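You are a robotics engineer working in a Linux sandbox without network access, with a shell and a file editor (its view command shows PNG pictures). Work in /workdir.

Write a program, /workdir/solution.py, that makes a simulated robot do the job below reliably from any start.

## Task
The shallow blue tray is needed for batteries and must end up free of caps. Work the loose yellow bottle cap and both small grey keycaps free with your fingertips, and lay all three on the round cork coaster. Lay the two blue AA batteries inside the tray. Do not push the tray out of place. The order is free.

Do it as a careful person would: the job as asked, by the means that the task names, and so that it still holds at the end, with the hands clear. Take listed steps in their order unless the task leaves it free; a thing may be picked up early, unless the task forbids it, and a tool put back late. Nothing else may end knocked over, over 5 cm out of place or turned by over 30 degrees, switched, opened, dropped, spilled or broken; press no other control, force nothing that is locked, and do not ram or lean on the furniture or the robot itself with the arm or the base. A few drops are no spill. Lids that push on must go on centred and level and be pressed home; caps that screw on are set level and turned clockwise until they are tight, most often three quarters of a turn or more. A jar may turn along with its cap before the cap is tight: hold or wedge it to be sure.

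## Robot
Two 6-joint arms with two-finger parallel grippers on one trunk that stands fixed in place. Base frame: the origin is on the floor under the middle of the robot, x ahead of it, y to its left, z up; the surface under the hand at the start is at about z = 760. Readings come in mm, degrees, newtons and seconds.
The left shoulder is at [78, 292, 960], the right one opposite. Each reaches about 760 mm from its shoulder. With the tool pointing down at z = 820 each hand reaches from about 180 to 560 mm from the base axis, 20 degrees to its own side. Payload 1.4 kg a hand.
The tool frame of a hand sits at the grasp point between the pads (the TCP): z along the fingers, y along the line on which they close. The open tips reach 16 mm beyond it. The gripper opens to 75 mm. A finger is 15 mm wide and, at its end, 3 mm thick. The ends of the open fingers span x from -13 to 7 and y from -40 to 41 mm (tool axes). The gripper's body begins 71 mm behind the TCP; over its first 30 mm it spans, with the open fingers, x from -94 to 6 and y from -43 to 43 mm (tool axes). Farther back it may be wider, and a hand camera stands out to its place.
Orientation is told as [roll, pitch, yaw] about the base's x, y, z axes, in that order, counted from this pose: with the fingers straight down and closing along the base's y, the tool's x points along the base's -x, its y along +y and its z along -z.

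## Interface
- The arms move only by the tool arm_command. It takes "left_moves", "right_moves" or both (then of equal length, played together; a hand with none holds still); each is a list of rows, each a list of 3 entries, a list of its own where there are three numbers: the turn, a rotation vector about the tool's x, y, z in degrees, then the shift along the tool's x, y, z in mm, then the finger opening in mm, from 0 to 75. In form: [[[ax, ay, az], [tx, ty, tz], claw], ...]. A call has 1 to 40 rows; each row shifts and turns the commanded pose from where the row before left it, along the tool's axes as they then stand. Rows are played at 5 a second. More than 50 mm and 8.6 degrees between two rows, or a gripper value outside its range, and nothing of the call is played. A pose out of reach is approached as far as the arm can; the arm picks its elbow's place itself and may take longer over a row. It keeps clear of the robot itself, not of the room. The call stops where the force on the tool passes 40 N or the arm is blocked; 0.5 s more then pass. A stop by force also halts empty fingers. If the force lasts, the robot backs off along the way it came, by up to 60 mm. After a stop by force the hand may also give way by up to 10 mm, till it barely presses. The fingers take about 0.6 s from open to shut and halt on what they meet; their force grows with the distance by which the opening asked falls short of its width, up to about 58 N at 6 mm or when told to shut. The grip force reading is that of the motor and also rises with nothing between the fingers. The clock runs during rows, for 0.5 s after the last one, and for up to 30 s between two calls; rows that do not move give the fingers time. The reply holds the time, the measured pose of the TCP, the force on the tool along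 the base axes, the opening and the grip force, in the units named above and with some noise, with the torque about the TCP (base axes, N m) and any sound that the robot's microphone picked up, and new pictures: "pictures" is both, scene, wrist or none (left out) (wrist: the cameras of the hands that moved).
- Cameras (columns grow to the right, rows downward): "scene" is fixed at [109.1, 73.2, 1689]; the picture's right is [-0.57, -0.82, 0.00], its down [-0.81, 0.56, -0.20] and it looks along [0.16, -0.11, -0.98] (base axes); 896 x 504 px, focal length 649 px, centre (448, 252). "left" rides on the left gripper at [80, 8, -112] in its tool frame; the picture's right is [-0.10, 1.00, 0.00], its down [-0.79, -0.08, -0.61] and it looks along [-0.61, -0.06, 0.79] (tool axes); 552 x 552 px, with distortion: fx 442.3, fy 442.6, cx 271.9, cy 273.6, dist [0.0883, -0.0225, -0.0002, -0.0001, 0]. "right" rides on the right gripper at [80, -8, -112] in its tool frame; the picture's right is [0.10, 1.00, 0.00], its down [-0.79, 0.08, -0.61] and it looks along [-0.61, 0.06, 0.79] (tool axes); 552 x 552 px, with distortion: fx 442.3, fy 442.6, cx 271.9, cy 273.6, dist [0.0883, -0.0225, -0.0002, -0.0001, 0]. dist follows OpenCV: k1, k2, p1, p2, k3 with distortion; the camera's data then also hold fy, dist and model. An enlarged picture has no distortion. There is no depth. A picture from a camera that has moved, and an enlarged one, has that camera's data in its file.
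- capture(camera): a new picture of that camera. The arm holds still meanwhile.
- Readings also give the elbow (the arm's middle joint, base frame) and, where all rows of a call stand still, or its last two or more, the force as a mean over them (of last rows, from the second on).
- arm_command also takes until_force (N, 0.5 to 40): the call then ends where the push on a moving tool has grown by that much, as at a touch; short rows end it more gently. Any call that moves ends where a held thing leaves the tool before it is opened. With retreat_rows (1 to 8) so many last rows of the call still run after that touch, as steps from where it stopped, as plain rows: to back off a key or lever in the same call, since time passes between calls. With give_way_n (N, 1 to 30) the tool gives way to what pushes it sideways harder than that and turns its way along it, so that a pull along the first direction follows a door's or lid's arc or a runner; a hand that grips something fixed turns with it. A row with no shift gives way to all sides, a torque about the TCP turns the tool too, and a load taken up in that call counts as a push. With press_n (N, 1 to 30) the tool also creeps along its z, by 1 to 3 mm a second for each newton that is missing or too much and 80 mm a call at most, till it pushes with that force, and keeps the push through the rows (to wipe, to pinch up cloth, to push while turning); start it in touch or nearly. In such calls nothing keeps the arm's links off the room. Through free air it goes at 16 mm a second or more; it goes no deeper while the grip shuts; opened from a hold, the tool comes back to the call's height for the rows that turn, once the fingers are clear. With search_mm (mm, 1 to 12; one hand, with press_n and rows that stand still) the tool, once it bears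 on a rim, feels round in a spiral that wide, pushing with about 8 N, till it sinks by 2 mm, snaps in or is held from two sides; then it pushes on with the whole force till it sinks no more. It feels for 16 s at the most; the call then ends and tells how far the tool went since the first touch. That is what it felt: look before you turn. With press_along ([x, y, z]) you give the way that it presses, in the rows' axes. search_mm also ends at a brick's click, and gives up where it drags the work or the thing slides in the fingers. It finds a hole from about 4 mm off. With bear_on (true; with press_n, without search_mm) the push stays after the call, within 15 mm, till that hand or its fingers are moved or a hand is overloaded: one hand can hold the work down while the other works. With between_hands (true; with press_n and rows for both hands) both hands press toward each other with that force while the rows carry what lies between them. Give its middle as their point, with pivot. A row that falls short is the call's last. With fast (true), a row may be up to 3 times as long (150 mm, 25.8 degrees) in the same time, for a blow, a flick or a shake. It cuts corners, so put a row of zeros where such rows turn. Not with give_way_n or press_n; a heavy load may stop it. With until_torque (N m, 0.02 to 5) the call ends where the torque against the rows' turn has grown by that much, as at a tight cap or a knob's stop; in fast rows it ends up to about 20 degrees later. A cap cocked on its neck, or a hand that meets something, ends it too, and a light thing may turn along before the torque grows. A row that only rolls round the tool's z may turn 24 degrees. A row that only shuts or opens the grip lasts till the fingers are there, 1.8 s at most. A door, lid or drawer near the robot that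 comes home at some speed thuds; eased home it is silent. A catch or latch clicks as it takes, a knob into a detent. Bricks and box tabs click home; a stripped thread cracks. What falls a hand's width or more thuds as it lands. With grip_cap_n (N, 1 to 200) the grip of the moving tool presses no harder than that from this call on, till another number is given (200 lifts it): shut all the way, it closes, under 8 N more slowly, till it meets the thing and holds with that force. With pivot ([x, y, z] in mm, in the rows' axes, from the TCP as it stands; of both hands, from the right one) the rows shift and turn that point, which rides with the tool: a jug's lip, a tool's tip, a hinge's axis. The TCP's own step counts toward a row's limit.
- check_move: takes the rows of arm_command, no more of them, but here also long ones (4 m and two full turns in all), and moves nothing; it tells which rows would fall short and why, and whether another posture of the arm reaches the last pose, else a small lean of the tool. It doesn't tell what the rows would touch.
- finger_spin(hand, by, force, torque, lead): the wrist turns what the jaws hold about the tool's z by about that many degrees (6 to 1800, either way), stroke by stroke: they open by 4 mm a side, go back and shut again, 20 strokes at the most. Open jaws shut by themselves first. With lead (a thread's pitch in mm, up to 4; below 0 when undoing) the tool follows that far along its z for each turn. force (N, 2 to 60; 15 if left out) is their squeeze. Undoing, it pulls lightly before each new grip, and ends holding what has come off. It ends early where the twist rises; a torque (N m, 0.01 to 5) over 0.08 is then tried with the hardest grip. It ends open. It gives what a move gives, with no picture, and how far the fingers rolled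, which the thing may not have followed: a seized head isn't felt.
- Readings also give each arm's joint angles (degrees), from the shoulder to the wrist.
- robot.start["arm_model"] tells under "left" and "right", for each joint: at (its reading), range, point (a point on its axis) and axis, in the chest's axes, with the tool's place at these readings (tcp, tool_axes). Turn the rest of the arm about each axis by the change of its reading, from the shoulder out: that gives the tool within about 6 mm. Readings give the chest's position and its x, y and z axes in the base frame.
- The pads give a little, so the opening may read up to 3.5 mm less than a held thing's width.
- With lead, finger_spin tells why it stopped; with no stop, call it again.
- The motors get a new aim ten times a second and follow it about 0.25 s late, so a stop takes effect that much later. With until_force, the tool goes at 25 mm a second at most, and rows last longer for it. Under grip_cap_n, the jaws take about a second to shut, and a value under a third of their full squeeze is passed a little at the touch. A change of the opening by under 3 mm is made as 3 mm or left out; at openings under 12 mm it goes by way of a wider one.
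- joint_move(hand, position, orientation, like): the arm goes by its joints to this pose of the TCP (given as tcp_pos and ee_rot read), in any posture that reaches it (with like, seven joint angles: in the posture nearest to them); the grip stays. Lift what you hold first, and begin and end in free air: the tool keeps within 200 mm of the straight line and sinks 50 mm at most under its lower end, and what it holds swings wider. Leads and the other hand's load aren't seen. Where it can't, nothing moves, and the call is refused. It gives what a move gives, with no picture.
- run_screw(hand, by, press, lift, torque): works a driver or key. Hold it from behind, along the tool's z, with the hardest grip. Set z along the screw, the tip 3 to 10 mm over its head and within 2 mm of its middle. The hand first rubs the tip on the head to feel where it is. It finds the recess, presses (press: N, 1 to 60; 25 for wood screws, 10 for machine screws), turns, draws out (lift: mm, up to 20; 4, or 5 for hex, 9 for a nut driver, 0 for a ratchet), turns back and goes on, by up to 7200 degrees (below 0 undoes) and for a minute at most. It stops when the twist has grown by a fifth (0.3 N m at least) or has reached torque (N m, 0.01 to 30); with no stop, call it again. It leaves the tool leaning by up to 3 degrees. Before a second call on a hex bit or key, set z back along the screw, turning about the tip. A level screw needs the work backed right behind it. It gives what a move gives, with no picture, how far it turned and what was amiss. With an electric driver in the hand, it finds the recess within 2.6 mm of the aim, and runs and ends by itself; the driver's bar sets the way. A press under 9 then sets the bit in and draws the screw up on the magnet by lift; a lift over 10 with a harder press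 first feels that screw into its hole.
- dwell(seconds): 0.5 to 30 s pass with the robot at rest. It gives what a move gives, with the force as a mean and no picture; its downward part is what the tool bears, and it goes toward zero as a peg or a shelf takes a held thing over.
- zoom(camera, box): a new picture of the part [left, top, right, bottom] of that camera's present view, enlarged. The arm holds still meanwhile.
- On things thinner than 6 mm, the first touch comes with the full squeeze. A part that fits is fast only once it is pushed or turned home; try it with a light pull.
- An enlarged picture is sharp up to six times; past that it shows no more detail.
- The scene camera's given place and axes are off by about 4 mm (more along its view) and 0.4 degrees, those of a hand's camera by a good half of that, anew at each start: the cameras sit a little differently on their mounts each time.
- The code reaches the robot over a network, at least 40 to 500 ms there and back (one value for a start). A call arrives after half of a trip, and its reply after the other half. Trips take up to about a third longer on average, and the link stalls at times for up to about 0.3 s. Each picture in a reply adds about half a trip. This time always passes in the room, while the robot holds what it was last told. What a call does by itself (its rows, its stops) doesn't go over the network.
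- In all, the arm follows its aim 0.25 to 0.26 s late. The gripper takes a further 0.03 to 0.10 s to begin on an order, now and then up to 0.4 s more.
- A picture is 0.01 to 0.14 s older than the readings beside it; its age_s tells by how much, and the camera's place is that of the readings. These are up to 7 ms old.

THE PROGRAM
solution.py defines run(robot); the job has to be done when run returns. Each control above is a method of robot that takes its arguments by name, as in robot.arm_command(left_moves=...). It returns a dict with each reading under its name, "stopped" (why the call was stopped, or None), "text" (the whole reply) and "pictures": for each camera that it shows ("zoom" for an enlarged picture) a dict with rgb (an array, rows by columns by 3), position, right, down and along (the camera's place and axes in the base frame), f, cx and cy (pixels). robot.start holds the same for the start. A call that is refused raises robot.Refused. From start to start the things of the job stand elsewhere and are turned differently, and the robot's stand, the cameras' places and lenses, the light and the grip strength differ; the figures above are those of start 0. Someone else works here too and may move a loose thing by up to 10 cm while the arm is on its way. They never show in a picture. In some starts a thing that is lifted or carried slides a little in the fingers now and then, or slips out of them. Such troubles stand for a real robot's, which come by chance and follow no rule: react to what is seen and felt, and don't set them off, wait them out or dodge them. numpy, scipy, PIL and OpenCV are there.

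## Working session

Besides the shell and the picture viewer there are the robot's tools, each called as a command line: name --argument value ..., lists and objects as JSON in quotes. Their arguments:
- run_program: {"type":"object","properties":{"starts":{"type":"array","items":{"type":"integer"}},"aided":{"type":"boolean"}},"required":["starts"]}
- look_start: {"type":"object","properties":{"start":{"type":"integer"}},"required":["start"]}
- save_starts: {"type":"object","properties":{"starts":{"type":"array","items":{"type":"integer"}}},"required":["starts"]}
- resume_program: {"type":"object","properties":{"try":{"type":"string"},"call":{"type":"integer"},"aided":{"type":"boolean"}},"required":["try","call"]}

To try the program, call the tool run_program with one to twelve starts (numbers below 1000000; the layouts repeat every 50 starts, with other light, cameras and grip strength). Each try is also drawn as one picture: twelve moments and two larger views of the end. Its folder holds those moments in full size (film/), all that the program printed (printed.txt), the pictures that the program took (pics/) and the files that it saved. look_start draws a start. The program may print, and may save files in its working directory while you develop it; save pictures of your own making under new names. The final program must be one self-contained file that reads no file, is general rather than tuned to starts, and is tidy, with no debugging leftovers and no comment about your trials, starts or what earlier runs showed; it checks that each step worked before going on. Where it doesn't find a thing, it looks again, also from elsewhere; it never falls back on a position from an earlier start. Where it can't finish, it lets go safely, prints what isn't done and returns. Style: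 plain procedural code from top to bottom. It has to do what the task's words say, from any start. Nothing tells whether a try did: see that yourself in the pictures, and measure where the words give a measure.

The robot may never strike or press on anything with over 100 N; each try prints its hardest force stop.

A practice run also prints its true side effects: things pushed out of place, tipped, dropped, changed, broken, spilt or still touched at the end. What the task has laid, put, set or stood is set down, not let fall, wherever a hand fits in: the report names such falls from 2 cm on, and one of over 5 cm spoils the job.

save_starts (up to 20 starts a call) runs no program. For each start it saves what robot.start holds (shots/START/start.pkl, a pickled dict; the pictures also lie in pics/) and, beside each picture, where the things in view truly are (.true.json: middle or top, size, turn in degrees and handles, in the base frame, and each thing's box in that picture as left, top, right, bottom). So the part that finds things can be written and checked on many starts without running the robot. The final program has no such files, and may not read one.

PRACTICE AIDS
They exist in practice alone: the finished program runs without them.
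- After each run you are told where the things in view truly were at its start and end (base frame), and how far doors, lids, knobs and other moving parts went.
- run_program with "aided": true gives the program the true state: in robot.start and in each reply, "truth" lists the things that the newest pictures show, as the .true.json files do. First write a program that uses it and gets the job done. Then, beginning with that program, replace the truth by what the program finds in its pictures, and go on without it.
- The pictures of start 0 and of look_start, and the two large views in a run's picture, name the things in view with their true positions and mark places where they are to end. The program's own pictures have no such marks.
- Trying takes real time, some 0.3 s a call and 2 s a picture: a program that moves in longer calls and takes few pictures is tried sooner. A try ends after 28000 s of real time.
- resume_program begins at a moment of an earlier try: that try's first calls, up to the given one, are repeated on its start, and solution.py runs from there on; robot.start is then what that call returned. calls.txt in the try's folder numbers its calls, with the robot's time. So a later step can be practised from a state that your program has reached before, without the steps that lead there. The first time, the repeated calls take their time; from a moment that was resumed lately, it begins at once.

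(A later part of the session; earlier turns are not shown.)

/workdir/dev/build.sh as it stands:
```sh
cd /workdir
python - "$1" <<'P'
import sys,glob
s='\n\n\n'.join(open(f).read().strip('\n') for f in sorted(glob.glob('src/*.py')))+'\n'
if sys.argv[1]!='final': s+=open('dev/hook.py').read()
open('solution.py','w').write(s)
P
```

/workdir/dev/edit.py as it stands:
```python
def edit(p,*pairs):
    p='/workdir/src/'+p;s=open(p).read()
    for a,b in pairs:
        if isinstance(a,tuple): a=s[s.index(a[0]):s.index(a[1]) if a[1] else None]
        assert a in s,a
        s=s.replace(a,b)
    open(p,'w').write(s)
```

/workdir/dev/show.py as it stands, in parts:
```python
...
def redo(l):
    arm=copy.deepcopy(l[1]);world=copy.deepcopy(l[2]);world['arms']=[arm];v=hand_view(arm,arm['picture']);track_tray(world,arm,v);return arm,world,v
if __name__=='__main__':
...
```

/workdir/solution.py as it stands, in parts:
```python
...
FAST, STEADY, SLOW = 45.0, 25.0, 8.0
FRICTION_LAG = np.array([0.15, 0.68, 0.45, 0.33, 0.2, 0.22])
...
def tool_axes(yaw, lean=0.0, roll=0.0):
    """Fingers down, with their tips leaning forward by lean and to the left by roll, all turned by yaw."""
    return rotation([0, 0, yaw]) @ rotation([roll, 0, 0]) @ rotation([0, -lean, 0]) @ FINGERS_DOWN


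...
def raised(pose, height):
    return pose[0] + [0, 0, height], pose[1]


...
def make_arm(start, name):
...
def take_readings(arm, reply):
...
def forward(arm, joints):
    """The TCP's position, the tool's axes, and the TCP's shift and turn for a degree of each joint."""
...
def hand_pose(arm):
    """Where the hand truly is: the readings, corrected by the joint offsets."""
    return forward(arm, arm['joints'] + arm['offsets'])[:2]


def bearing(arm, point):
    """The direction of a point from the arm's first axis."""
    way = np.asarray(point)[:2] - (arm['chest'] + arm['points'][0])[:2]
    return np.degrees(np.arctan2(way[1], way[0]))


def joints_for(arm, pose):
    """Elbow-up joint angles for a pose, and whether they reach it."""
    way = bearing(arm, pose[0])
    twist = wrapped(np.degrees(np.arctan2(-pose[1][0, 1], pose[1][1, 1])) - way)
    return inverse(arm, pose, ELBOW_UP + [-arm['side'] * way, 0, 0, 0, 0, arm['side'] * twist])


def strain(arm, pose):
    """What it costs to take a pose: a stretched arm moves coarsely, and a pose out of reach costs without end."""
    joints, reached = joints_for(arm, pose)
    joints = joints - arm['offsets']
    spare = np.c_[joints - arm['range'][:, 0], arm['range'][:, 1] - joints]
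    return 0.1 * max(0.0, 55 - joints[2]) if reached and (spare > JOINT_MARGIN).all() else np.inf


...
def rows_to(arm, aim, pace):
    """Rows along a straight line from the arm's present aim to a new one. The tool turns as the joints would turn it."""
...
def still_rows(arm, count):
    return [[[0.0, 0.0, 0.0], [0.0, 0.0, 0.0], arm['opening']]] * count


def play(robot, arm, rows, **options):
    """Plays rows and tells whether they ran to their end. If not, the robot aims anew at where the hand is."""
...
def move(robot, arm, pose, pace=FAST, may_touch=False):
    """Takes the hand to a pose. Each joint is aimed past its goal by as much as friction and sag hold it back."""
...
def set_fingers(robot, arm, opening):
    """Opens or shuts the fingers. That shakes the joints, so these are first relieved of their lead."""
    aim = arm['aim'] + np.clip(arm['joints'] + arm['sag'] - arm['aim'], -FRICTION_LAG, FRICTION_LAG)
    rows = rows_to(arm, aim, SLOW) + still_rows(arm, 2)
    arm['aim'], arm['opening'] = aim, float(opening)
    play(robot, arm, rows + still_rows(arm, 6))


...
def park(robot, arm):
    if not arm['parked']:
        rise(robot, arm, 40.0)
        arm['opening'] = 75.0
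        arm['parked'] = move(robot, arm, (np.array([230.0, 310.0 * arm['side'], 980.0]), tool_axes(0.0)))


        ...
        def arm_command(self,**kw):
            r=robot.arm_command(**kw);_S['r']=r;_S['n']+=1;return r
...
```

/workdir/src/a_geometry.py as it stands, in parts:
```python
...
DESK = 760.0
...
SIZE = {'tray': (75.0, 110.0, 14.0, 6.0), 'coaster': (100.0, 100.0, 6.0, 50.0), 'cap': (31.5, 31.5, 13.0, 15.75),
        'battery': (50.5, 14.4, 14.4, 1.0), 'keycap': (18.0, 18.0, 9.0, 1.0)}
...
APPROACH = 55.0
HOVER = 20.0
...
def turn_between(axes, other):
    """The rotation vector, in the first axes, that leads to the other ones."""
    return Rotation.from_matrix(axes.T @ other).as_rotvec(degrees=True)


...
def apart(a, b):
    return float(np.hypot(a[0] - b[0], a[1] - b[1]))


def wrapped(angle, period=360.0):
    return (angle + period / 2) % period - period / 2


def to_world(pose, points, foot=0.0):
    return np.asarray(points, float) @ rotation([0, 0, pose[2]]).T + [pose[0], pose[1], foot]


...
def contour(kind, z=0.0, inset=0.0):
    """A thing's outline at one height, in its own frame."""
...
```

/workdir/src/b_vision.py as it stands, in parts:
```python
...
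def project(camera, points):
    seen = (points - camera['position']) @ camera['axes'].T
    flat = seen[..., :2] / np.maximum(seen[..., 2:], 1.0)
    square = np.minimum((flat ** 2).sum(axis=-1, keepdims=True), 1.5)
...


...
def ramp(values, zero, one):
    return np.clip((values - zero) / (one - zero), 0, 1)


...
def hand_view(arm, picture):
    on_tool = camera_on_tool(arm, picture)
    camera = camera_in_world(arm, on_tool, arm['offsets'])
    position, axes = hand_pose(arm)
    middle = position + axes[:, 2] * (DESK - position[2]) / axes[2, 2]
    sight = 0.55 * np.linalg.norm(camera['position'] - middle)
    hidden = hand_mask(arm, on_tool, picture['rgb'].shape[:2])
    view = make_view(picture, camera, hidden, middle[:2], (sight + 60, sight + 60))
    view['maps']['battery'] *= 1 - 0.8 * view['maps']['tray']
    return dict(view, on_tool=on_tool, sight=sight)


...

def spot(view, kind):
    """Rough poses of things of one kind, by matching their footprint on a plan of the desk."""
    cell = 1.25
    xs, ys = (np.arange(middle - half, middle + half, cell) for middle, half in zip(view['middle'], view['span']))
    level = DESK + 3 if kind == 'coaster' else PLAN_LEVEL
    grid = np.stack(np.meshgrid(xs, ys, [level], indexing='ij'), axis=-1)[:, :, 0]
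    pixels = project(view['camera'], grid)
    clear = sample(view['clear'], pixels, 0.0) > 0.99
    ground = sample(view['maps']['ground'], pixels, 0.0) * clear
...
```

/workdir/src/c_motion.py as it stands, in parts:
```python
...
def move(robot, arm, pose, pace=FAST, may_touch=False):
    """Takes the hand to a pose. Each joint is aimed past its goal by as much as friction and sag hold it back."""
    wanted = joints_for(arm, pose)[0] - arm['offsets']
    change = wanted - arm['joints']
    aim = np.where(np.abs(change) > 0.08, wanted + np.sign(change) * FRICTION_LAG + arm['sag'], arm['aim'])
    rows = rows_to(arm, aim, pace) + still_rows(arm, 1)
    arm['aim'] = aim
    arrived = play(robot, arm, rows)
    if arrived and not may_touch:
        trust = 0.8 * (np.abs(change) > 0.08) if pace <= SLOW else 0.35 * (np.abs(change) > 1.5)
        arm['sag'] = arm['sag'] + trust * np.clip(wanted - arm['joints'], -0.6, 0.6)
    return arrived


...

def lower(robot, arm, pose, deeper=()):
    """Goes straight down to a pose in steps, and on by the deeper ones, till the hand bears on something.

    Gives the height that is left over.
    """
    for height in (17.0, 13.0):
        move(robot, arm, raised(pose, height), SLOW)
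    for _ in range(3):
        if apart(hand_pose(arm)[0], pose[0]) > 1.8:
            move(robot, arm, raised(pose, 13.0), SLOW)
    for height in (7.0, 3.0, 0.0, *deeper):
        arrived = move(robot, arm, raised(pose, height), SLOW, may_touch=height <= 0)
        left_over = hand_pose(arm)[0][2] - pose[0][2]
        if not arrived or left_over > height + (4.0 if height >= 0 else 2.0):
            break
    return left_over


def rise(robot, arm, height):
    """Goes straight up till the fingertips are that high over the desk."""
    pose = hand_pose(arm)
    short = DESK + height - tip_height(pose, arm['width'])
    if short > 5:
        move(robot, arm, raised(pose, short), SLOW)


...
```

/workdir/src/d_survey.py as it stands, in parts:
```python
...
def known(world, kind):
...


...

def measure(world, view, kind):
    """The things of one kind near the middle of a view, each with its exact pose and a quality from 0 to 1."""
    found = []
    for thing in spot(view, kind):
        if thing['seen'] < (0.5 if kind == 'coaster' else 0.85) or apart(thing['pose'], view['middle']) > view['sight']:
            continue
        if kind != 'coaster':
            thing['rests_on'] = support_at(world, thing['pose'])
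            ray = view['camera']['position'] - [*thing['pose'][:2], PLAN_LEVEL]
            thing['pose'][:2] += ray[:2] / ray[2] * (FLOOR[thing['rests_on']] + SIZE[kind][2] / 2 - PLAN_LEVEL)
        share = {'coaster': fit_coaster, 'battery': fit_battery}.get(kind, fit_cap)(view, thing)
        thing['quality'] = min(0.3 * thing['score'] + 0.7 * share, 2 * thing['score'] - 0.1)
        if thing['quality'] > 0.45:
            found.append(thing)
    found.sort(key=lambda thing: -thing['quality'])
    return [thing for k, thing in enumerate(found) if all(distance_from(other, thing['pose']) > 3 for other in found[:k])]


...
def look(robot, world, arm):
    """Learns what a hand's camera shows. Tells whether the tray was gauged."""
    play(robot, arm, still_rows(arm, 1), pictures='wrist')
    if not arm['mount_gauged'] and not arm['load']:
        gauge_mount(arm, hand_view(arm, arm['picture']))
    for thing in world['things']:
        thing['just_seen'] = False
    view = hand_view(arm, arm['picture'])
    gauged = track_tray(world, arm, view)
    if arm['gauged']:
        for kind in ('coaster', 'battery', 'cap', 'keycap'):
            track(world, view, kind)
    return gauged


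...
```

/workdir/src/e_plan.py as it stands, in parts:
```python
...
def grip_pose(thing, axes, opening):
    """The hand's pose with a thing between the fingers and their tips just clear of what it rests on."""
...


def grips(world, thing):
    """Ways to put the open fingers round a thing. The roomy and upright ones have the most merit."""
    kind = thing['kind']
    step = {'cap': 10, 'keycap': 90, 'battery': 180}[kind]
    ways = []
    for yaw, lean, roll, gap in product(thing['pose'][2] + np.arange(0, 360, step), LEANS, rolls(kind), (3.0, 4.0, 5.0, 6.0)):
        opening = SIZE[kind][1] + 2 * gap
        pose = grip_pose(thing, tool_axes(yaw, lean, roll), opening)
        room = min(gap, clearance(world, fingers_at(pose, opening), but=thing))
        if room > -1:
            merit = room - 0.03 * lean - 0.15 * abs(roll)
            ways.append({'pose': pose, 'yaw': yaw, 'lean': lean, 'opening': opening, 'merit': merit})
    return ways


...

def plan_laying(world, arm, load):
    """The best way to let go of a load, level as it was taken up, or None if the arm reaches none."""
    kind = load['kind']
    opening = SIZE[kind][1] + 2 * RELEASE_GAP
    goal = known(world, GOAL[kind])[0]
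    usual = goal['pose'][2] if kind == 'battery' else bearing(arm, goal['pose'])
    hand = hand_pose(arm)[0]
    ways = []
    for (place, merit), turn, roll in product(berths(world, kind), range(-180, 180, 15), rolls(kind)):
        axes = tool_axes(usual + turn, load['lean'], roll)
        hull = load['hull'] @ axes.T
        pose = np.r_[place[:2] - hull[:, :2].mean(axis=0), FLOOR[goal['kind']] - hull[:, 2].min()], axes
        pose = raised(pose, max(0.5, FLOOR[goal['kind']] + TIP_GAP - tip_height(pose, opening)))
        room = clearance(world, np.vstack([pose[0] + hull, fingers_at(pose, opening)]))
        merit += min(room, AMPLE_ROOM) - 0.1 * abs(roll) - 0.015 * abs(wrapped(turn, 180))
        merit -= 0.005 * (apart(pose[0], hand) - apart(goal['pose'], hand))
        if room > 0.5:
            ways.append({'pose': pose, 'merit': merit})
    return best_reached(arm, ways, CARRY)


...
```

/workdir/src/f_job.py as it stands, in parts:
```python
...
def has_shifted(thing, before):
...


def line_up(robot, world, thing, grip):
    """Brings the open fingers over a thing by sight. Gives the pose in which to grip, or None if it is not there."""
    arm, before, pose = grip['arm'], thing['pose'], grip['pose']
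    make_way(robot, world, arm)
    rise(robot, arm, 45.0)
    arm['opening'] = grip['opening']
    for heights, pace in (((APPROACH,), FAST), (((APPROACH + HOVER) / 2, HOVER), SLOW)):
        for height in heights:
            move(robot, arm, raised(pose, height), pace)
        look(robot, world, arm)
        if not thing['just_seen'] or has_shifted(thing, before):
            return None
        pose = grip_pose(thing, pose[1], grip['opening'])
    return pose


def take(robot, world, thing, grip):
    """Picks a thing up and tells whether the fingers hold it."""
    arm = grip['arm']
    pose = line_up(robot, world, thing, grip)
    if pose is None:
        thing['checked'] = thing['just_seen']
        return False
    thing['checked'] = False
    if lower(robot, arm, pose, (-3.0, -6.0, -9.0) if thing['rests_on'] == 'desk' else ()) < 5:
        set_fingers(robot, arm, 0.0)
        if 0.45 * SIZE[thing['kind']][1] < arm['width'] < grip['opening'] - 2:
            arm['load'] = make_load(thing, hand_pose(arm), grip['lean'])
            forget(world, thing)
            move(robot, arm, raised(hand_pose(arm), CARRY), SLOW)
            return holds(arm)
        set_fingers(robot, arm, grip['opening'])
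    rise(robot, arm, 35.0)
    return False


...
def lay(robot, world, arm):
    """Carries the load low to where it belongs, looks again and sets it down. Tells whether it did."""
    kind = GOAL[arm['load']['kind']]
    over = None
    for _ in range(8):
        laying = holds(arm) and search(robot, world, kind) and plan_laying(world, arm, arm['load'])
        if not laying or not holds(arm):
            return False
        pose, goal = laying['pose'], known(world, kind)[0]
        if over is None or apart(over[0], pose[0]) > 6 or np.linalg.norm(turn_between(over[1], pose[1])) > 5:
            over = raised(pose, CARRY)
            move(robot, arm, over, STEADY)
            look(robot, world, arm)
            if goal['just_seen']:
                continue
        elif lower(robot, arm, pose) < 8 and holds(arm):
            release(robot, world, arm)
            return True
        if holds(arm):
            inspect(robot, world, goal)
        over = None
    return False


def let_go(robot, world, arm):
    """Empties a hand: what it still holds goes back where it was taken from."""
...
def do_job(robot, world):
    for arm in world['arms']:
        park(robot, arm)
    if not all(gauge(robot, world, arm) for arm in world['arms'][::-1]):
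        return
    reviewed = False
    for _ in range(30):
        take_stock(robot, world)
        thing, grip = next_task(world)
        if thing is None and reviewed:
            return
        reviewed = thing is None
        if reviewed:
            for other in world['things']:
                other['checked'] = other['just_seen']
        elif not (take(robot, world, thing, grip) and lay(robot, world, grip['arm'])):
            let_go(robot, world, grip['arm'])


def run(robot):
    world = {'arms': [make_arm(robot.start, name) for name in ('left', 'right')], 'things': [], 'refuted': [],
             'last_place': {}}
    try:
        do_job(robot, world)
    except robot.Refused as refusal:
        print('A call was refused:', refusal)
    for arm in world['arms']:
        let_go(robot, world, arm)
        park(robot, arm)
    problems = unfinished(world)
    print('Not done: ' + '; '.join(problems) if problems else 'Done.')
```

```bash
cd /workdir && cat > dev/x1.py <<'E'


def run(robot):
    import pickle
    arms=[make_arm(robot.start,n) for n in('left','right')];arm=arms[0];park(robot,arms[1]);L=[]
    for P,lean in(([400,-30,900.],12),([330,150,900.],12)):
        pose=(np.array(P),tool_axes(bearing(arm,P),lean));move(robot,arm,pose)
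        def step(tag,d,n=1,still=1,**k):
            rows=[[[0.,0.,0.],(np.array(d,float)@pose[1]/n).tolist(),75.]]*n+still_rows(arm,still)
            r=robot.arm_command(left_moves=rows,**k);take_readings(arm,r);arm['aim']=arm['joints']
            L.append((tag,d,forward(arm,arm['joints'])[0],arm['joints'],r['left_joint angles'],r['left_tcp_pos'],r['left_ee_rot']))
        step('pre',[0,0,-10],3)
        for _ in range(14): step('A',[0,0,-3])
        for _ in range(6): step('S',[0,0,0])
        step('up',[0,0,55],3);step('pre',[0,0,-13],3)
        for _ in range(14): step('B',[0,0,-3],6,4)
        step('up',[0,0,55],3);step('pre',[0,0,-13],3)
        for _ in range(14): step('C',[0,0,-1],1,1)
        step('up',[0,0,24],3)
    pickle.dump(L,open('x.pkl','wb'))
E
bash dev/build.sh final; cat dev/x1.py >> solution.py
```

```text
(no output)
```

run_program --starts '[2]' --aided true

```text
start 2: the program ran to its end; ended at 176 s after 111 calls; force stops 0; side effects: none; picture: runs/012_start2/film.png
truly, at the start (base frame, mm): lid middle [400.0, -75.0, 770.0], turned 180.0 degrees; coaster middle [313.0, 164.0, 763.0], turned 86.0 degrees; spare w keycap middle [415.0, -22.0, 768.0], turned 180.0 degrees; spare a keycap middle [385.0, -22.0, 768.0], turned 180.0 degrees; alkaline battery middle [402.0, -301.0, 767.0], turned 14.0 degrees; battery tray top [400.0, -50.0, 763.0], turned 180.0 degrees; alkaline battery middle [375.0, -133.0, 767.0], turned 175.0 degrees; battery tray middle [400.0, -50.0, 767.0], turned 180.0 degrees; teal memory stick middle [514.0, -160.0, 764.0], turned -108.0 degrees; orange memory stick middle [522.0, -123.0, 764.0], turned -76.0 degrees; mobile phone middle [565.0, -13.0, 764.0], turned -156.0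 degrees; light strip remote middle [540.0, -255.0, 765.0], turned 180.0 degrees; remote colour key middle [545.0, -257.0, 771.0], slid to -0.0 (shut 0.0, open 2.0); remote power key middle [557.0, -226.0, 771.0], slid to -0.0 (shut 0.0, open 2.0); microfibre cloth middle [643.0, 295.0, 763.0], its own corners [[749.0, 430.0, 763.0], [511.0, 401.0, 763.0], [536.0, 160.0, 764.0], [779.0, 188.0, 764.0]], 100% lying open; sponge middle [700.0, -45.0, 776.0]
truly, at the end (base frame, mm): lid middle [400.0, -75.0, 770.0], turned 180.0 degrees; coaster middle [313.0, 164.0, 763.0], turned 86.0 degrees; spare w keycap middle [415.0, -22.0, 768.0], turned 180.0 degrees; spare a keycap middle [385.0, -22.0, 768.0], turned 180.0 degrees; alkaline battery middle [402.0, -301.0, 767.0], turned 14.0 degrees; battery tray top [400.0, -50.0, 763.0], turned 180.0 degrees; alkaline battery middle [375.0, -133.0, 767.0], turned 175.0 degrees; battery tray middle [400.0, -50.0, 767.0], turned 180.0 degrees; mobile phone middle [565.0, -13.0, 764.0], turned -156.0 degrees; orange memory stick middle [522.0, -123.0, 764.0], turned -76.0 degrees; microfibre cloth middle [643.0, 295.0, 763.0], its own corners [[749.0, 430.0, 763.0], [511.0, 401.0, 763.0], [536.0, 160.0, 764.0], [779.0, 188.0, 764.0]], 100% lying open; remote dim key middle [532.0, -288.0, 771.0], slid to -0.0 (shut 0.0, open 2.0); light strip remote middle [540.0, -255.0, 765.0], turned 180.0 degrees; remote colour key middle [545.0, -257.0, 771.0], slid to -0.0 (shut 0.0, open 2.0); teal memory stick middle [514.0, -160.0, 764.0], turned -108.0 degrees; remote power key middle [557.0, -226.0, 771.0], slid to -0.0 (shut 0.0, open 2.0)
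truly, parts that move: remote colour key slides from 0 (shut) to 2 (open) mm: -0 at the start, -0 to -0 on the way, -0 at the end; remote power key slides from 0 (shut) to 2 (open) mm: -0 at the start, -0 to -0 on the way, -0 at the end; remote dim key slides from 0 (shut) to 2 (open) mm: -0 at the start, -0 to -0 on the way, -0 at the end
```

```bash
cd /workdir && bash dev/build.sh dev && cat > dev/u5.py <<'E'
import pickle,numpy as np
np.set_printoptions(precision=1,suppress=True,linewidth=200)
L=pickle.load(open('runs/012_start2/x.pkl','rb'));cur=None;out={}
seg=[];cmd=np.zeros(3)
for tag,d,p,q,ja,tp,er in L:
    cmd=cmd+d
    if tag!=cur: seg.append((tag,[]));cur=tag
    seg[-1][1].append(np.r_[p-cmd,q])
for tag,s in seg:
    if len(s)>3:
        s=np.array(s);e=s[:,:3]-s[:,:3].mean(0);print(tag,'elbow %.0f'%s[0,5],'sd',e.std(0));print('  x',e[:,0]);print('  z',e[:,2])
E
python dev/u5.py
```

```text
A elbow 56 sd [0.4 0.6 1.1]
  x [ 0.1 -0.4 -0.7  0.2 -0.5 -0.7  0.3 -0.2  0.1  0.3  0.6  0.2  0.2  0.4]
  z [ 0.5 -2.1 -2.1  0.5 -0.9 -0.8  0.8 -0.8  0.9  0.9  1.5  0.8  0.9 -0.2]
S elbow 63 sd [0.  0.  0.1]
  x [ 0.1  0.   0.  -0.  -0.  -0. ]
  z [ 0.2  0.1 -0.  -0.  -0.1 -0.2]
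B elbow 57 sd [0.6 0.7 2.7]
  x [-0.2 -0.7 -1.  -0.3 -0.1 -0.1  0.1 -0.1 -0.5  0.3  0.1 -0.1  1.1  1.6]
  z [-2.2 -3.7 -4.6 -1.7 -1.6 -0.3 -1.  -0.  -0.2  1.7  1.9  2.9  4.   5.3]
C elbow 56 sd [0.3 0.3 0.8]
  x [ 0.2 -0.4 -0.1 -0.1  0.1 -0.5 -0.1  0.   0.6  0.1 -0.4 -0.1  0.4  0.2]
  z [ 0.8 -0.5  0.3  1.3  0.4 -1.4 -1.6 -0.7  0.5 -0.3 -0.6  0.3  1.   0.4]
A elbow 114 sd [0.4 0.3 0.5]
  x [-0.5  0.5 -0.3  0.4 -0.3 -0.1 -0.  -0.5 -0.2 -0.   0.4  0.2  0.2  0.6]
  z [-0.3  0.5 -0.3 -0.2 -0.8  0.   0.7 -0.2  0.8  0.   0.7 -0.5 -0.4 -0.2]
S elbow 119 sd [0.1 0.  0.1]
  x [ 0.1  0.1  0.   0.  -0.1 -0.1]
  z [ 0.1  0.1 -0.  -0.  -0.1 -0.1]
B elbow 114 sd [0.6 0.4 0.5]
  x [-0.3 -0.4 -0.9 -0.7 -0.4 -0.9  0.6  1.  -0.1  0.3  0.4  0.2  0.5  0.6]
  z [-0.   0.4  0.8  0.7  0.5 -0.2 -0.   0.5 -0.  -1.  -0.2  0.2 -0.4 -0.7]
C elbow 114 sd [0.5 0.3 0.5]
  x [ 0.6 -0.5 -0.5 -0.1  0.2  0.3  0.5  0.9  0.1  0.2 -0.6 -0.6 -0.2  0.2]
  z [-0.2 -1.1 -0.1 -0.1  0.2  0.4  0.6  0.7  0.3  0.2 -0.5 -0.3 -0.6  0. ]
```

```bash
cd /workdir && cat > dev/x2.py <<'E'


V={}
def move(robot, arm, pose, pace=FAST, may_touch=False, steady=False):
    wanted = joints_for(arm, pose)[0] - arm['offsets']
    change = wanted - arm['joints']
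    moves = np.abs(change) > 0.08
    if steady and V['hold']:
        moves &= (np.sign(change) == arm['way']) | (np.abs(change) > V['hold'] * np.array([.4,.5,1,1,1,1]))
    aim = np.where(moves, wanted + np.sign(change) * FRICTION_LAG + arm['sag'], arm['aim'])
    rows = rows_to(arm, aim, pace) + still_rows(arm, 1)
    arm['aim'] = aim
    arm['way'] = np.where(moves, np.sign(change), arm.get('way', 0))
    arrived = play(robot, arm, rows)
    if arrived and not may_touch:
        trust = V['gain'] * moves if pace <= SLOW else 0.35 * (np.abs(change) > 1.5)
        arm['sag'] = arm['sag'] + trust * np.clip(wanted - arm['joints'], -0.6, 0.6)
    return arrived


def run(robot):
    import pickle
    global FRICTION_LAG
    base=FRICTION_LAG.copy()
    arms=[make_arm(robot.start,n) for n in('left','right')];arm=arms[0];V.update(gain=.8,hold=0);park(robot,arms[1]);L=[]
    rng=np.random.default_rng(0);places=[]
    while len(places)<16:
        P=np.array([rng.uniform(380,520),rng.uniform(-80,80),815.]);pose=(P,tool_axes(rng.choice([0,-90,-45]),rng.choice([5,12,19,26])))
        if strain(arm,pose)<1 and strain(arm,raised(pose,55))<9: places.append(pose)
    for vi,(gain,hold,ls) in enumerate([(.8,0,1),(.4,0,1),(.4,.5,1),(.4,0,.6),(.4,.5,.6),(.2,.5,.8)]):
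        V.update(gain=gain,hold=hold);FRICTION_LAG=base*[1,1,ls,ls,1,1];arm['sag']=np.zeros(6)
        for k,pose in enumerate(places):
            move(robot,arm,(np.array([330,150,880.]),tool_axes(0,12)));arm['opening']=28.
            move(robot,arm,raised(pose,55));E=[]
            for h in(37,20,17,13,7,3,0):
                move(robot,arm,raised(pose,h),SLOW,steady=h<15);E.append(hand_pose(arm)[0]-raised(pose,h)[0])
            arm['opening']=28.;set_fingers(robot,arm,15.);E.append(hand_pose(arm)[0]-pose[0])
            L.append((vi,k,arm['joints'][2],np.array(E),arm['sag']))
    pickle.dump(L,open('x.pkl','wb'))
E
bash dev/build.sh final; cat dev/x2.py >> solution.py
```

```text
(no output)
```

run_program --starts '[2]' --aided true

```text
start 2: the program ran to its end; ended at 1598 s after 961 calls; force stops 0; side effects: none; picture: runs/013_start2/film.png
truly, at the start (base frame, mm): lid middle [400.0, -75.0, 770.0], turned 180.0 degrees; coaster middle [313.0, 164.0, 763.0], turned 86.0 degrees; spare w keycap middle [415.0, -22.0, 768.0], turned 180.0 degrees; spare a keycap middle [385.0, -22.0, 768.0], turned 180.0 degrees; alkaline battery middle [402.0, -301.0, 767.0], turned 14.0 degrees; battery tray top [400.0, -50.0, 763.0], turned 180.0 degrees; alkaline battery middle [375.0, -133.0, 767.0], turned 175.0 degrees; battery tray middle [400.0, -50.0, 767.0], turned 180.0 degrees; teal memory stick middle [514.0, -160.0, 764.0], turned -108.0 degrees; orange memory stick middle [522.0, -123.0, 764.0], turned -76.0 degrees; mobile phone middle [565.0, -13.0, 764.0], turned -156.0 degrees; light strip remote middle [540.0, -255.0, 765.0], turned 180.0 degrees; remote colour key middle [545.0, -257.0, 771.0], slid to -0.0 (shut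 0.0, open 2.0); remote power key middle [557.0, -226.0, 771.0], slid to -0.0 (shut 0.0, open 2.0); microfibre cloth middle [643.0, 295.0, 763.0], its own corners [[749.0, 430.0, 763.0], [511.0, 401.0, 763.0], [536.0, 160.0, 764.0], [779.0, 188.0, 764.0]], 100% lying open; sponge middle [700.0, -45.0, 776.0]
truly, at the end (base frame, mm): lid middle [400.0, -75.0, 770.0], turned 180.0 degrees; coaster middle [313.0, 164.0, 763.0], turned 86.0 degrees; spare w keycap middle [415.0, -22.0, 768.0], turned 180.0 degrees; spare a keycap middle [385.0, -22.0, 768.0], turned 180.0 degrees; alkaline battery middle [402.0, -301.0, 767.0], turned 14.0 degrees; battery tray top [400.0, -50.0, 763.0], turned 180.0 degrees; alkaline battery middle [375.0, -133.0, 767.0], turned 175.0 degrees; battery tray middle [400.0, -50.0, 767.0], turned 180.0 degrees; mobile phone middle [565.0, -13.0, 764.0], turned -156.0 degrees; orange memory stick middle [522.0, -123.0, 764.0], turned -76.0 degrees; teal memory stick middle [514.0, -160.0, 764.0], turned -108.0 degrees; sponge middle [700.0, -45.0, 776.0]; remote power key middle [557.0, -226.0, 771.0], slid to -0.0 (shut 0.0, open 2.0); light strip remote middle [540.0, -255.0, 765.0], turned 180.0 degrees; remote colour key middle [545.0, -257.0, 771.0], slid to -0.0 (shut 0.0, open 2.0); mug middle [740.0, 80.0, 807.0], turned 160.0 degrees
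truly, parts that move: remote colour key slides from 0 (shut) to 2 (open) mm: -0 at the start, -0 to -0 on the way, -0 at the end; remote power key slides from 0 (shut) to 2 (open) mm: -0 at the start, -0 to -0 on the way, -0 at the end
```

```bash
cd /workdir && bash dev/build.sh dev && cat > dev/u6.py <<'E'
import pickle,numpy as np,sys
np.set_printoptions(precision=1,suppress=True,linewidth=200)
L=pickle.load(open(f'runs/{sys.argv[1]}/x.pkl','rb'))
print('elbows',np.array([l[2] for l in L if l[0]==0]).round())
for v in sorted({l[0] for l in L}):
    E=np.array([l[3] for l in L if l[0]==v]);xy=np.hypot(E[...,0],E[...,1]);z=E[...,2]
    print(v,'xy rms',np.sqrt((xy**2).mean(0)),'max',xy[:,3:].max().round(1),'| z rms',np.sqrt((z**2).mean(0)),'mean',z.mean(0)[-3:],'max',np.abs(z[:,3:]).max().round(1))
print(np.round(np.mean([l[4] for l in L],0),2).tolist(),np.round(np.std([l[4] for l in L],0),2).tolist())
E
python dev/u6.py 013_start2
```

```text
elbows [105.  71.  98.  91.  65.  54.  95.  71. 103.  78.  48.  61.  91. 105.  81.  83.]
0 xy rms [1.1 0.9 1.2 1.  1.4 1.1 1.3 1.5] max 3.8 | z rms [1.2 1.2 1.2 1.7 2.  1.3 1.6 1.5] mean [ 0.3 -0.6 -0.3] max 5.6
1 xy rms [1.6 1.2 1.  1.  0.8 1.1 0.8 0.8] max 2.1 | z rms [2.4 1.2 1.1 1.4 0.9 1.1 0.9 0.7] mean [-0.  -0.3  0. ] max 2.8
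2 xy rms [1.8 1.5 1.  0.8 0.9 0.8 0.9 1. ] max 2.2 | z rms [3.4 1.5 0.9 1.1 0.8 0.9 0.6 1.3] mean [-0.2  0.1  0.7] max 4.2
3 xy rms [1.4 1.2 0.9 0.8 0.8 1.3 1.1 0.8] max 2.7 | z rms [2.6 1.6 1.5 1.1 1.  1.7 1.1 1. ] mean [-0.5  0.1  0.3] max 4.3
4 xy rms [1.8 1.3 1.  1.4 1.1 1.  1.2 1.3] max 4.6 | z rms [2.  1.4 0.9 0.9 1.5 1.  1.9 2. ] mean [ 0.1 -0.5 -0.3] max 6.1
5 xy rms [2.2 1.9 1.7 1.5 1.3 1.3 1.7 2.3] max 7.6 | z rms [2.3 2.3 1.9 1.3 1.6 1.  2.2 3.2] mean [-0.5 -1.  -1.4] max 9.9
[0.24, 0.25, -0.72, 0.13, -0.08, 0.05] [0.15, 0.27, 0.45, 0.3, 0.11, 0.12]
```

```bash
cd /workdir && cat > dev/ed1.py <<'E'
exec(open('dev/edit.py').read())
edit('c_motion.py',
("trust = 0.8 * (np.abs(change) > 0.08)","trust = 0.45 * (np.abs(change) > 0.08)"),
(("def lower(","def rise("),'''def lower(robot, arm, pose, depth=0.0):
    """Goes straight down in steps to a pose, or some depth beyond it, unless the hand bears on something before.

    Gives the height that is left over.
    """
    for height in (17.0, 13.0):
        move(robot, arm, raised(pose, height), SLOW)
    for _ in range(3):
        if apart(hand_pose(arm)[0], pose[0]) > 1.8:
            move(robot, arm, raised(pose, 13.0), SLOW)
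    for height in (7.0, 3.0, 0.0, -3.0, -6.0, -9.0):
        arrived = move(robot, arm, raised(pose, height), SLOW, may_touch=height <= 0)
        left_over = hand_pose(arm)[0][2] - pose[0][2]
        bears = not arrived or left_over > height + (4.5 if height >= 0 else 2.0)
        if bears or left_over < (1.5 if height <= 0 else 0.5) - depth:
            break
    return left_over


'''))
edit('b_vision.py',
("    view['maps']['battery'] *= 1 - 0.8 * view['maps']['tray']\n",""),
("def spot(view, kind):",'''def covered_by(view, things, margin):
    """The part of a picture that some things cover, with a margin round them."""
    mask = np.zeros(view['clear'].shape, np.uint8)
    for thing in things:
        rims = np.vstack([contour(thing['kind'], z, -margin) for z in (0.0, SIZE[thing['kind']][2])])
        pixels = project(view['camera'], to_world(thing['pose'], rims, DESK))
        cv2.fillConvexPoly(mask, cv2.convexHull(pixels.round().astype(np.int32)), 1)
    return mask > 0


def spot(view, kind):'''))
edit('d_survey.py',
("def measure(world, view, kind):",'''def sleeve_map(world, view):
    """What looks like a battery: a deeper blue than the tray's or, for a known one in the hand's shadow, any blue."""
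    lying = [battery for battery in known(world, 'battery') if battery['rests_on'] == 'desk']
    expected = covered_by(view, lying, 10.0) & ~covered_by(view, known(world, 'tray'), 3.0)
    return np.where(expected, ramp(view['blue'], -0.1, 0.05), view['maps']['battery'] * (1 - 0.8 * view['maps']['tray']))


def measure(world, view, kind):'''),
("    if arm['gauged']:\n        for kind in ('coaster', 'battery'","    view['maps']['battery'] = sleeve_map(world, view)\n    if arm['gauged']:\n        for kind in ('coaster', 'battery'"))
edit('e_plan.py',
("def plan_laying(world, arm, load):\n    \"\"\"The best way to let go of a load, level as it was taken up, or None if the arm reaches none.\"\"\"",
 "def plan_laying(world, arm, load, favoured=None):\n    \"\"\"The best way to let go of a load, level as it was taken up, or None if the arm reaches none.\"\"\""),
("        if room > 0.5:\n","        if room > 0.5:\n            merit += 2.0 * (favoured is not None and alike(pose, favoured))\n"),
("            merit = room - 0.03 * lean - 0.15 * abs(roll)\n","            merit = room - 0.03 * lean - 0.15 * abs(roll) - sum(alike(pose, other) for other in world['failed_grips'])\n"),
)
edit('a_geometry.py',
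("def wrapped(",'''def alike(pose, other):
    """Whether two poses of a hand are nearly the same, their height apart."""
    return apart(pose[0], other[0]) < 7 and np.trace(pose[1].T @ other[1]) > 1 + 2 * np.cos(np.radians(5))


def wrapped('''))
edit('f_job.py',
(("    for heights, pace in","def take("),'''    move(robot, arm, raised(pose, APPROACH))
    look(robot, world, arm)
    if not thing['just_seen'] or has_shifted(thing, before):
        return None
    pose = grip_pose(thing, pose[1], grip['opening'])
    midway = (APPROACH + HOVER) / 2
    move(robot, arm, raised(pose, midway), SLOW)
    for height in (HOVER, midway):
        move(robot, arm, raised(pose, height), SLOW)
        look(robot, world, arm)
        if thing['just_seen']:
            return None if has_shifted(thing, before) else grip_pose(thing, pose[1], grip['opening'])
    return None


'''),
("lower(robot, arm, pose, (-3.0, -6.0, -9.0) if thing['rests_on'] == 'desk' else ()) < 5:","lower(robot, arm, pose, 9.0 if thing['rests_on'] == 'desk' else 0.0) < 4:"),
("plan_laying(world, arm, arm['load'])","plan_laying(world, arm, arm['load'], over)"),
("if over is None or apart(over[0], pose[0]) > 6 or np.linalg.norm(turn_between(over[1], pose[1])) > 5:","if over is None or not alike(pose, over):"),
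("            let_go(robot, world, grip['arm'])\n","            world['failed_grips'].append(grip['pose'])\n            let_go(robot, world, grip['arm'])\n"),
("'last_place': {}}","'failed_grips': [], 'last_place': {}}"),
)
E
python dev/ed1.py && sed -i "s/track_tray(world,arm,v);return arm,world,v/track_tray(world,arm,v);v['maps']['battery']=sleeve_map(world,v);return arm,world,v/" dev/show.py && export OMP_NUM_THREADS=1 && python dev/show.py 011_start4:33 011_start5:30 011_start4:32 && bash dev/build.sh dev
```

```text
011_start4:33 bat[387, -149, -22] q0.62 s0.52 a0.77 v1.00; key[411, -159, -25] q0.46 s0.38 a0.74 v1.00
011_start5:30 bat[454, -312, -54] q0.74 s0.64 a0.67 v1.00
011_start4:32 bat[390, -151, -21] q0.76 s0.70 a0.98 v1.00
```

run_program --starts '[4,5,6,7,9,10]' --aided true

```text
start 4: the program ran to its end; ended at 312 s after 167 calls; force stops 0; side effects: none; picture: runs/014_start4/film.png
truly, at the start (base frame, mm): lid middle [500.0, -25.0, 770.0], turned -180.0 degrees; coaster middle [432.0, 241.0, 763.0], turned 157.0 degrees; spare w keycap middle [515.0, 28.0, 768.0], turned -180.0 degrees; spare a keycap middle [485.0, 28.0, 768.0], turned -180.0 degrees; alkaline battery middle [384.0, -148.0, 767.0], turned -23.0 degrees; battery tray top [500.0, 0.0, 763.0], turned -180.0 degrees; alkaline battery middle [534.0, -188.0, 767.0], turned -160.0 degrees; battery tray middle [500.0, 0.0, 767.0], turned -180.0 degrees; teal memory stick middle [614.0, -110.0, 764.0], turned -108.0 degrees; remote dim key middle [632.0, -237.0, 771.0], slid to -0.0 (shut 0.0, open 2.0); light strip remote middle [640.0, -205.0, 765.0], turned 180.0 degrees; remote colour key middle [645.0, -207.0, 771.0], slid to -0.0 (shut 0.0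, open 2.0); orange memory stick middle [622.0, -72.0, 764.0], turned -76.0 degrees; remote power key middle [657.0, -176.0, 771.0], slid to -0.0 (shut 0.0, open 2.0); mobile phone middle [665.0, 37.0, 764.0], turned -156.0 degrees
truly, at the end (base frame, mm): lid middle [450.0, 220.0, 772.0], turned -98.0 degrees; coaster middle [432.0, 241.0, 763.0], turned 157.0 degrees; spare w keycap middle [439.0, 261.0, 770.0], turned -175.0 degrees; spare a keycap middle [408.0, 242.0, 770.0], turned 170.0 degrees; alkaline battery middle [509.0, 18.0, 771.0], turned 0.0 degrees; battery tray top [505.0, -1.0, 763.0], turned 180.0 degrees; alkaline battery middle [507.0, -23.0, 771.0], turned 180.0 degrees
truly, parts that move: remote dim key slides from 0 (shut) to 2 (open) mm: -0 at the start, -0 to -0 on the way, -0 at the end; remote colour key slides from 0 (shut) to 2 (open) mm: -0 at the start, -0 to -0 on the way, -0 at the end; remote power key slides from 0 (shut) to 2 (open) mm: -0 at the start, -0 to -0 on the way, -0 at the end
Not done: 1 battery not brought to the tray

start 5: the program ran to its end; ended at 289 s after 156 calls; force stops 0; side effects: none; picture: runs/014_start5/film.png
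truly, at the start (base frame, mm): lid middle [500.0, -75.0, 770.0], turned -180.0 degrees; coaster middle [375.0, 79.0, 763.0], turned 74.0 degrees; spare w keycap middle [515.0, -22.0, 768.0], turned -180.0 degrees; spare a keycap middle [485.0, -22.0, 768.0], turned -180.0 degrees; alkaline battery middle [507.0, -207.0, 767.0], turned -165.0 degrees; battery tray top [500.0, -50.0, 763.0], turned -180.0 degrees; alkaline battery middle [448.0, -308.0, 767.0], turned -55.0 degrees; battery tray middle [500.0, -50.0, 767.0], turned -180.0 degrees; remote dim key middle [632.0, -287.0, 771.0], slid to -0.0 (shut 0.0, open 2.0); teal memory stick middle [614.0, -160.0, 764.0], turned -108.0 degrees; light strip remote middle [640.0, -255.0, 765.0], turned 180.0 degrees; remote colour key middle [645.0, -257.0, 771.0], slid to -0.0 (shut 0.0, open 2.0); remote power key middle [657.0, -226.0, 771.0], slid to -0.0 (shut 0.0, open 2.0); orange memory stick middle [622.0, -122.0, 764.0], turned -76.0 degrees; mobile phone middle [665.0, -13.0, 764.0], turned -156.0 degrees; wireless charging pad middle [772.0, -200.0, 764.0], turned -180.0 degrees
truly, at the end (base frame, mm): lid middle [385.0, 61.0, 772.0], turned -155.0 degrees; coaster middle [375.0, 79.0, 763.0], turned 74.0 degrees; spare w keycap middle [352.0, 80.0, 770.0], turned 145.0 degrees; spare a keycap middle [387.0, 98.0, 770.0], turned 115.0 degrees; alkaline battery middle [498.0, -77.0, 771.0], turned -180.0 degrees; battery tray top [500.0, -50.0, 763.0], turned 180.0 degrees; alkaline battery middle [501.0, -30.0, 771.0], turned 0.0 degrees; battery tray middle [500.0, -50.0, 767.0], turned 180.0 degrees
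truly, parts that move: remote dim key slides from 0 (shut) to 2 (open) mm: -0 at the start, -0 to -0 on the way, -0 at the end; remote colour key slides from 0 (shut) to 2 (open) mm: -0 at the start, -0 to -0 on the way, -0 at the end; remote power key slides from 0 (shut) to 2 (open) mm: -0 at the start, -0 to -0 on the way, -0 at the end
Done.

start 6: the program ran to its end; ended at 288 s after 171 calls; force stops 0; side effects: none; picture: runs/014_start6/film.png
truly, at the start (base frame, mm): lid middle [450.0, -75.0, 770.0], turned 180.0 degrees; coaster middle [381.0, 217.0, 763.0], turned 11.0 degrees; spare w keycap middle [465.0, -22.0, 768.0], turned 180.0 degrees; spare a keycap middle [435.0, -22.0, 768.0], turned 180.0 degrees; alkaline battery middle [394.0, -240.0, 767.0], turned -65.0 degrees; battery tray top [450.0, -50.0, 763.0], turned 180.0 degrees; alkaline battery middle [338.0, -175.0, 767.0], turned 103.0 degrees; battery tray middle [450.0, -50.0, 767.0], turned 180.0 degrees; teal memory stick middle [564.0, -160.0, 764.0], turned -108.0 degrees; orange memory stick middle [572.0, -123.0, 764.0], turned -76.0 degrees; remote dim key middle [582.0, -288.0, 771.0], slid to -0.0 (shut 0.0, open 2.0); light strip remote middle [590.0, -255.0, 765.0], turned 180.0 degrees; remote colour key middle [595.0, -257.0, 771.0], slid to -0.0 (shut 0.0, open 2.0); remote power key middle [607.0, -227.0, 771.0], slid to -0.0 (shut 0.0, open 2.0); mobile phone middle [615.0, -13.0, 764.0], turned -156.0 degrees; wireless charging pad middle [722.0, -200.0, 764.0], turned 180.0 degrees
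truly, at the end (base frame, mm): lid middle [364.0, 244.0, 772.0], turned -104.0 degrees; coaster middle [381.0, 217.0, 763.0], turned 11.0 degrees; spare w keycap middle [391.0, 198.0, 770.0], turned 166.0 degrees; spare a keycap middle [394.0, 238.0, 770.0], turned 166.0 degrees; alkaline battery middle [450.0, -31.0, 771.0], turned 1.0 degrees; battery tray top [451.0, -54.0, 763.0], turned -179.0 degrees; alkaline battery middle [451.0, -80.0, 771.0], turned -179.0 degrees; battery tray middle [451.0, -54.0, 767.0], turned -179.0 degrees; remote dim key middle [582.0, -288.0, 771.0], slid to -0.0 (shut 0.0, open 2.0); light strip remote middle [590.0, -255.0, 765.0], turned 180.0 degrees; remote colour key middle [595.0, -257.0, 771.0], slid to -0.0 (shut 0.0, open 2.0); teal memory stick middle [564.0, -160.0, 764.0], turned -108.0 degrees; remote power key middle [607.0, -227.0, 771.0], slid to -0.0 (shut 0.0, open 2.0); orange memory stick middle [572.0, -123.0, 764.0], turned -76.0 degrees
truly, parts that move: remote dim key slides from 0 (shut) to 2 (open) mm: -0 at the start, -0 to -0 on the way, -0 at the end; remote colour key slides from 0 (shut) to 2 (open) mm: -0 at the start, -0 to -0 on the way, -0 at the end; remote power key slides from 0 (shut) to 2 (open) mm: -0 at the start, -0 to -0 on the way, -0 at the end
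Done.

start 7: the program ran to its end; ended at 337 s after 169 calls; force stops 0; side effects: none; picture: runs/014_start7/film.png
truly, at the start (base frame, mm): lid middle [500.0, -25.0, 770.0], turned 180.0 degrees; coaster middle [434.0, 240.0, 763.0], turned 22.0 degrees; spare w keycap middle [515.0, 28.0, 768.0], turned 180.0 degrees; spare a keycap middle [485.0, 28.0, 768.0], turned 180.0 degrees; alkaline battery middle [491.0, -126.0, 767.0], turned -10.0 degrees; battery tray top [500.0, 0.0, 763.0], turned 180.0 degrees; alkaline battery middle [322.0, -232.0, 767.0], turned 110.0 degrees; battery tray middle [500.0, 0.0, 767.0], turned 180.0 degrees; mobile phone middle [665.0, 37.0, 764.0], turned -156.0 degrees; orange memory stick middle [622.0, -73.0, 764.0], turned -76.0 degrees; teal memory stick middle [614.0, -110.0, 764.0], turned -108.0 degrees
truly, at the end (base frame, mm): lid middle [439.0, 220.0, 772.0], turned -99.0 degrees; coaster middle [434.0, 240.0, 763.0], turned 22.0 degrees; spare w keycap middle [443.0, 261.0, 770.0], turned 171.0 degrees; spare a keycap middle [424.0, 261.0, 770.0], turned 170.0 degrees; alkaline battery middle [502.0, -26.0, 771.0], turned 0.0 degrees; battery tray top [500.0, 0.0, 763.0], turned 180.0 degrees; alkaline battery middle [497.0, 27.0, 771.0], turned -180.0 degrees
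truly, parts that move: remote colour key slides from 0 (shut) to 2 (open) mm: -0 at the start, -0 to -0 on the way, -0 at the end; remote power key slides from 0 (shut) to 2 (open) mm: -0 at the start, -0 to -0 on the way, -0 at the end; remote dim key slides from 0 (shut) to 2 (open) mm: -0 at the start, -0 to -0 on the way, -0 at the end
Done.

start 9: the program ran to its end; ended at 282 s after 154 calls; force stops 0; side effects: none; picture: runs/014_start9/film.png
truly, at the start (base frame, mm): lid middle [400.0, 25.0, 770.0], turned -180.0 degrees; coaster middle [357.0, 285.0, 763.0], turned 36.0 degrees; spare w keycap middle [415.0, 78.0, 768.0], turned -180.0 degrees; spare a keycap middle [385.0, 78.0, 768.0], turned -180.0 degrees; alkaline battery middle [369.0, -65.0, 767.0], turned -77.0 degrees; battery tray top [400.0, 50.0, 763.0], turned -180.0 degrees; alkaline battery middle [303.0, -14.0, 767.0], turned 120.0 degrees; battery tray middle [400.0, 50.0, 767.0], turned -180.0 degrees; teal memory stick middle [514.0, -60.0, 764.0], turned -108.0 degrees; orange memory stick middle [522.0, -22.0, 764.0], turned -76.0 degrees; remote dim key middle [532.0, -187.0, 771.0], slid to -0.0 (shut 0.0, open 2.0); light strip remote middle [540.0, -155.0, 765.0], turned 180.0 degrees; remote colour key middle [545.0, -157.0, 771.0], slid to -0.0 (shut 0.0, open 2.0); remote power key middle [557.0, -126.0, 771.0], slid to -0.0 (shut 0.0, open 2.0); mobile phone middle [565.0, 87.0, 764.0], turned -156.0 degrees; wireless charging pad middle [672.0, -100.0, 764.0], turned -180.0 degrees
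truly, at the end (base frame, mm): lid middle [369.0, 265.0, 772.0], turned -93.0 degrees; coaster middle [357.0, 285.0, 763.0], turned 36.0 degrees; spare w keycap middle [369.0, 305.0, 770.0], turned 175.0 degrees; spare a keycap middle [342.0, 305.0, 770.0], turned -166.0 degrees; alkaline battery middle [398.0, 36.0, 771.0], turned 180.0 degrees; battery tray top [401.0, 51.0, 763.0], turned 180.0 degrees; alkaline battery middle [404.0, 73.0, 771.0], turned -1.0 degrees; battery tray middle [401.0, 51.0, 767.0], turned 180.0 degrees; remote dim key middle [532.0, -187.0, 771.0], slid to -0.0 (shut 0.0, open 2.0); remote colour key middle [545.0, -157.0, 771.0], slid to -0.0 (shut 0.0, open 2.0); light strip remote middle [540.0, -155.0, 765.0], turned 180.0 degrees; spare drive middle [560.0, -442.0, 763.0], turned 22.0 degrees; remote power key middle [557.0, -126.0, 771.0], slid to -0.0 (shut 0.0, open 2.0); teal memory stick middle [514.0, -60.0, 764.0], turned -108.0 degrees; mobile phone middle [565.0, 87.0, 764.0], turned -156.0 degrees
truly, parts that move: remote dim key slides from 0 (shut) to 2 (open) mm: -0 at the start, -0 to -0 on the way, -0 at the end; remote colour key slides from 0 (shut) to 2 (open) mm: -0 at the start, -0 to -0 on the way, -0 at the end; remote power key slides from 0 (shut) to 2 (open) mm: -0 at the start, -0 to -0 on the way, -0 at the end
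Done.

start 10: the program ran to its end; ended at 241 s after 153 calls; force stops 0; side effects: none; picture: runs/014_start10/film.png
truly, at the start (base frame, mm): lid middle [400.0, -75.0, 770.0], turned 180.0 degrees; coaster middle [303.0, 156.0, 763.0], turned 13.0 degrees; spare w keycap middle [415.0, -22.0, 768.0], turned 180.0 degrees; spare a keycap middle [385.0, -22.0, 768.0], turned 180.0 degrees; alkaline battery middle [449.0, -298.0, 767.0], turned -148.0 degrees; battery tray top [400.0, -50.0, 763.0], turned 180.0 degrees; alkaline battery middle [316.0, -75.0, 767.0], turned 49.0 degrees; battery tray middle [400.0, -50.0, 767.0], turned 180.0 degrees; teal memory stick middle [514.0, -160.0, 764.0], turned -108.0 degrees; orange memory stick middle [522.0, -123.0, 764.0], turned -76.0 degrees; remote colour key middle [545.0, -257.0, 771.0], slid to -0.0 (shut 0.0, open 2.0); light strip remote middle [540.0, -255.0, 765.0], turned 180.0 degrees; remote power key middle [557.0, -226.0, 771.0], slid to -0.0 (shut 0.0, open 2.0); mobile phone middle [565.0, -13.0, 764.0], turned -156.0 degrees; wireless charging pad middle [672.0, -200.0, 764.0], turned 180.0 degrees; sponge middle [700.0, -45.0, 776.0]
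truly, at the end (base frame, mm): lid middle [312.0, 139.0, 772.0], turned -121.0 degrees; coaster middle [303.0, 156.0, 763.0], turned 13.0 degrees; spare w keycap middle [281.0, 157.0, 770.0], turned 150.0 degrees; spare a keycap middle [315.0, 178.0, 770.0], turned 104.0 degrees; alkaline battery middle [400.0, -16.0, 771.0], turned 180.0 degrees; battery tray top [400.0, -50.0, 763.0], turned -180.0 degrees; alkaline battery middle [403.0, -71.0, 771.0], turned -1.0 degrees; remote dim key middle [532.0, -288.0, 771.0], slid to -0.0 (shut 0.0, open 2.0); battery tray middle [400.0, -50.0, 767.0], turned -180.0 degrees; light strip remote middle [540.0, -255.0, 765.0], turned 180.0 degrees; remote colour key middle [545.0, -257.0, 771.0], slid to -0.0 (shut 0.0, open 2.0); teal memory stick middle [514.0, -160.0, 764.0], turned -108.0 degrees; remote power key middle [557.0, -226.0, 771.0], slid to -0.0 (shut 0.0, open 2.0); orange memory stick middle [522.0, -123.0, 764.0], turned -76.0 degrees
truly, parts that move: remote colour key slides from 0 (shut) to 2 (open) mm: -0 at the start, -0 to -0 on the way, -0 at the end; remote power key slides from 0 (shut) to 2 (open) mm: -0 at the start, -0 to -0 on the way, -0 at the end; remote dim key slides from 0 (shut) to 2 (open) mm: -0 at the start, -0 to -0 on the way, -0 at the end
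Done.
```

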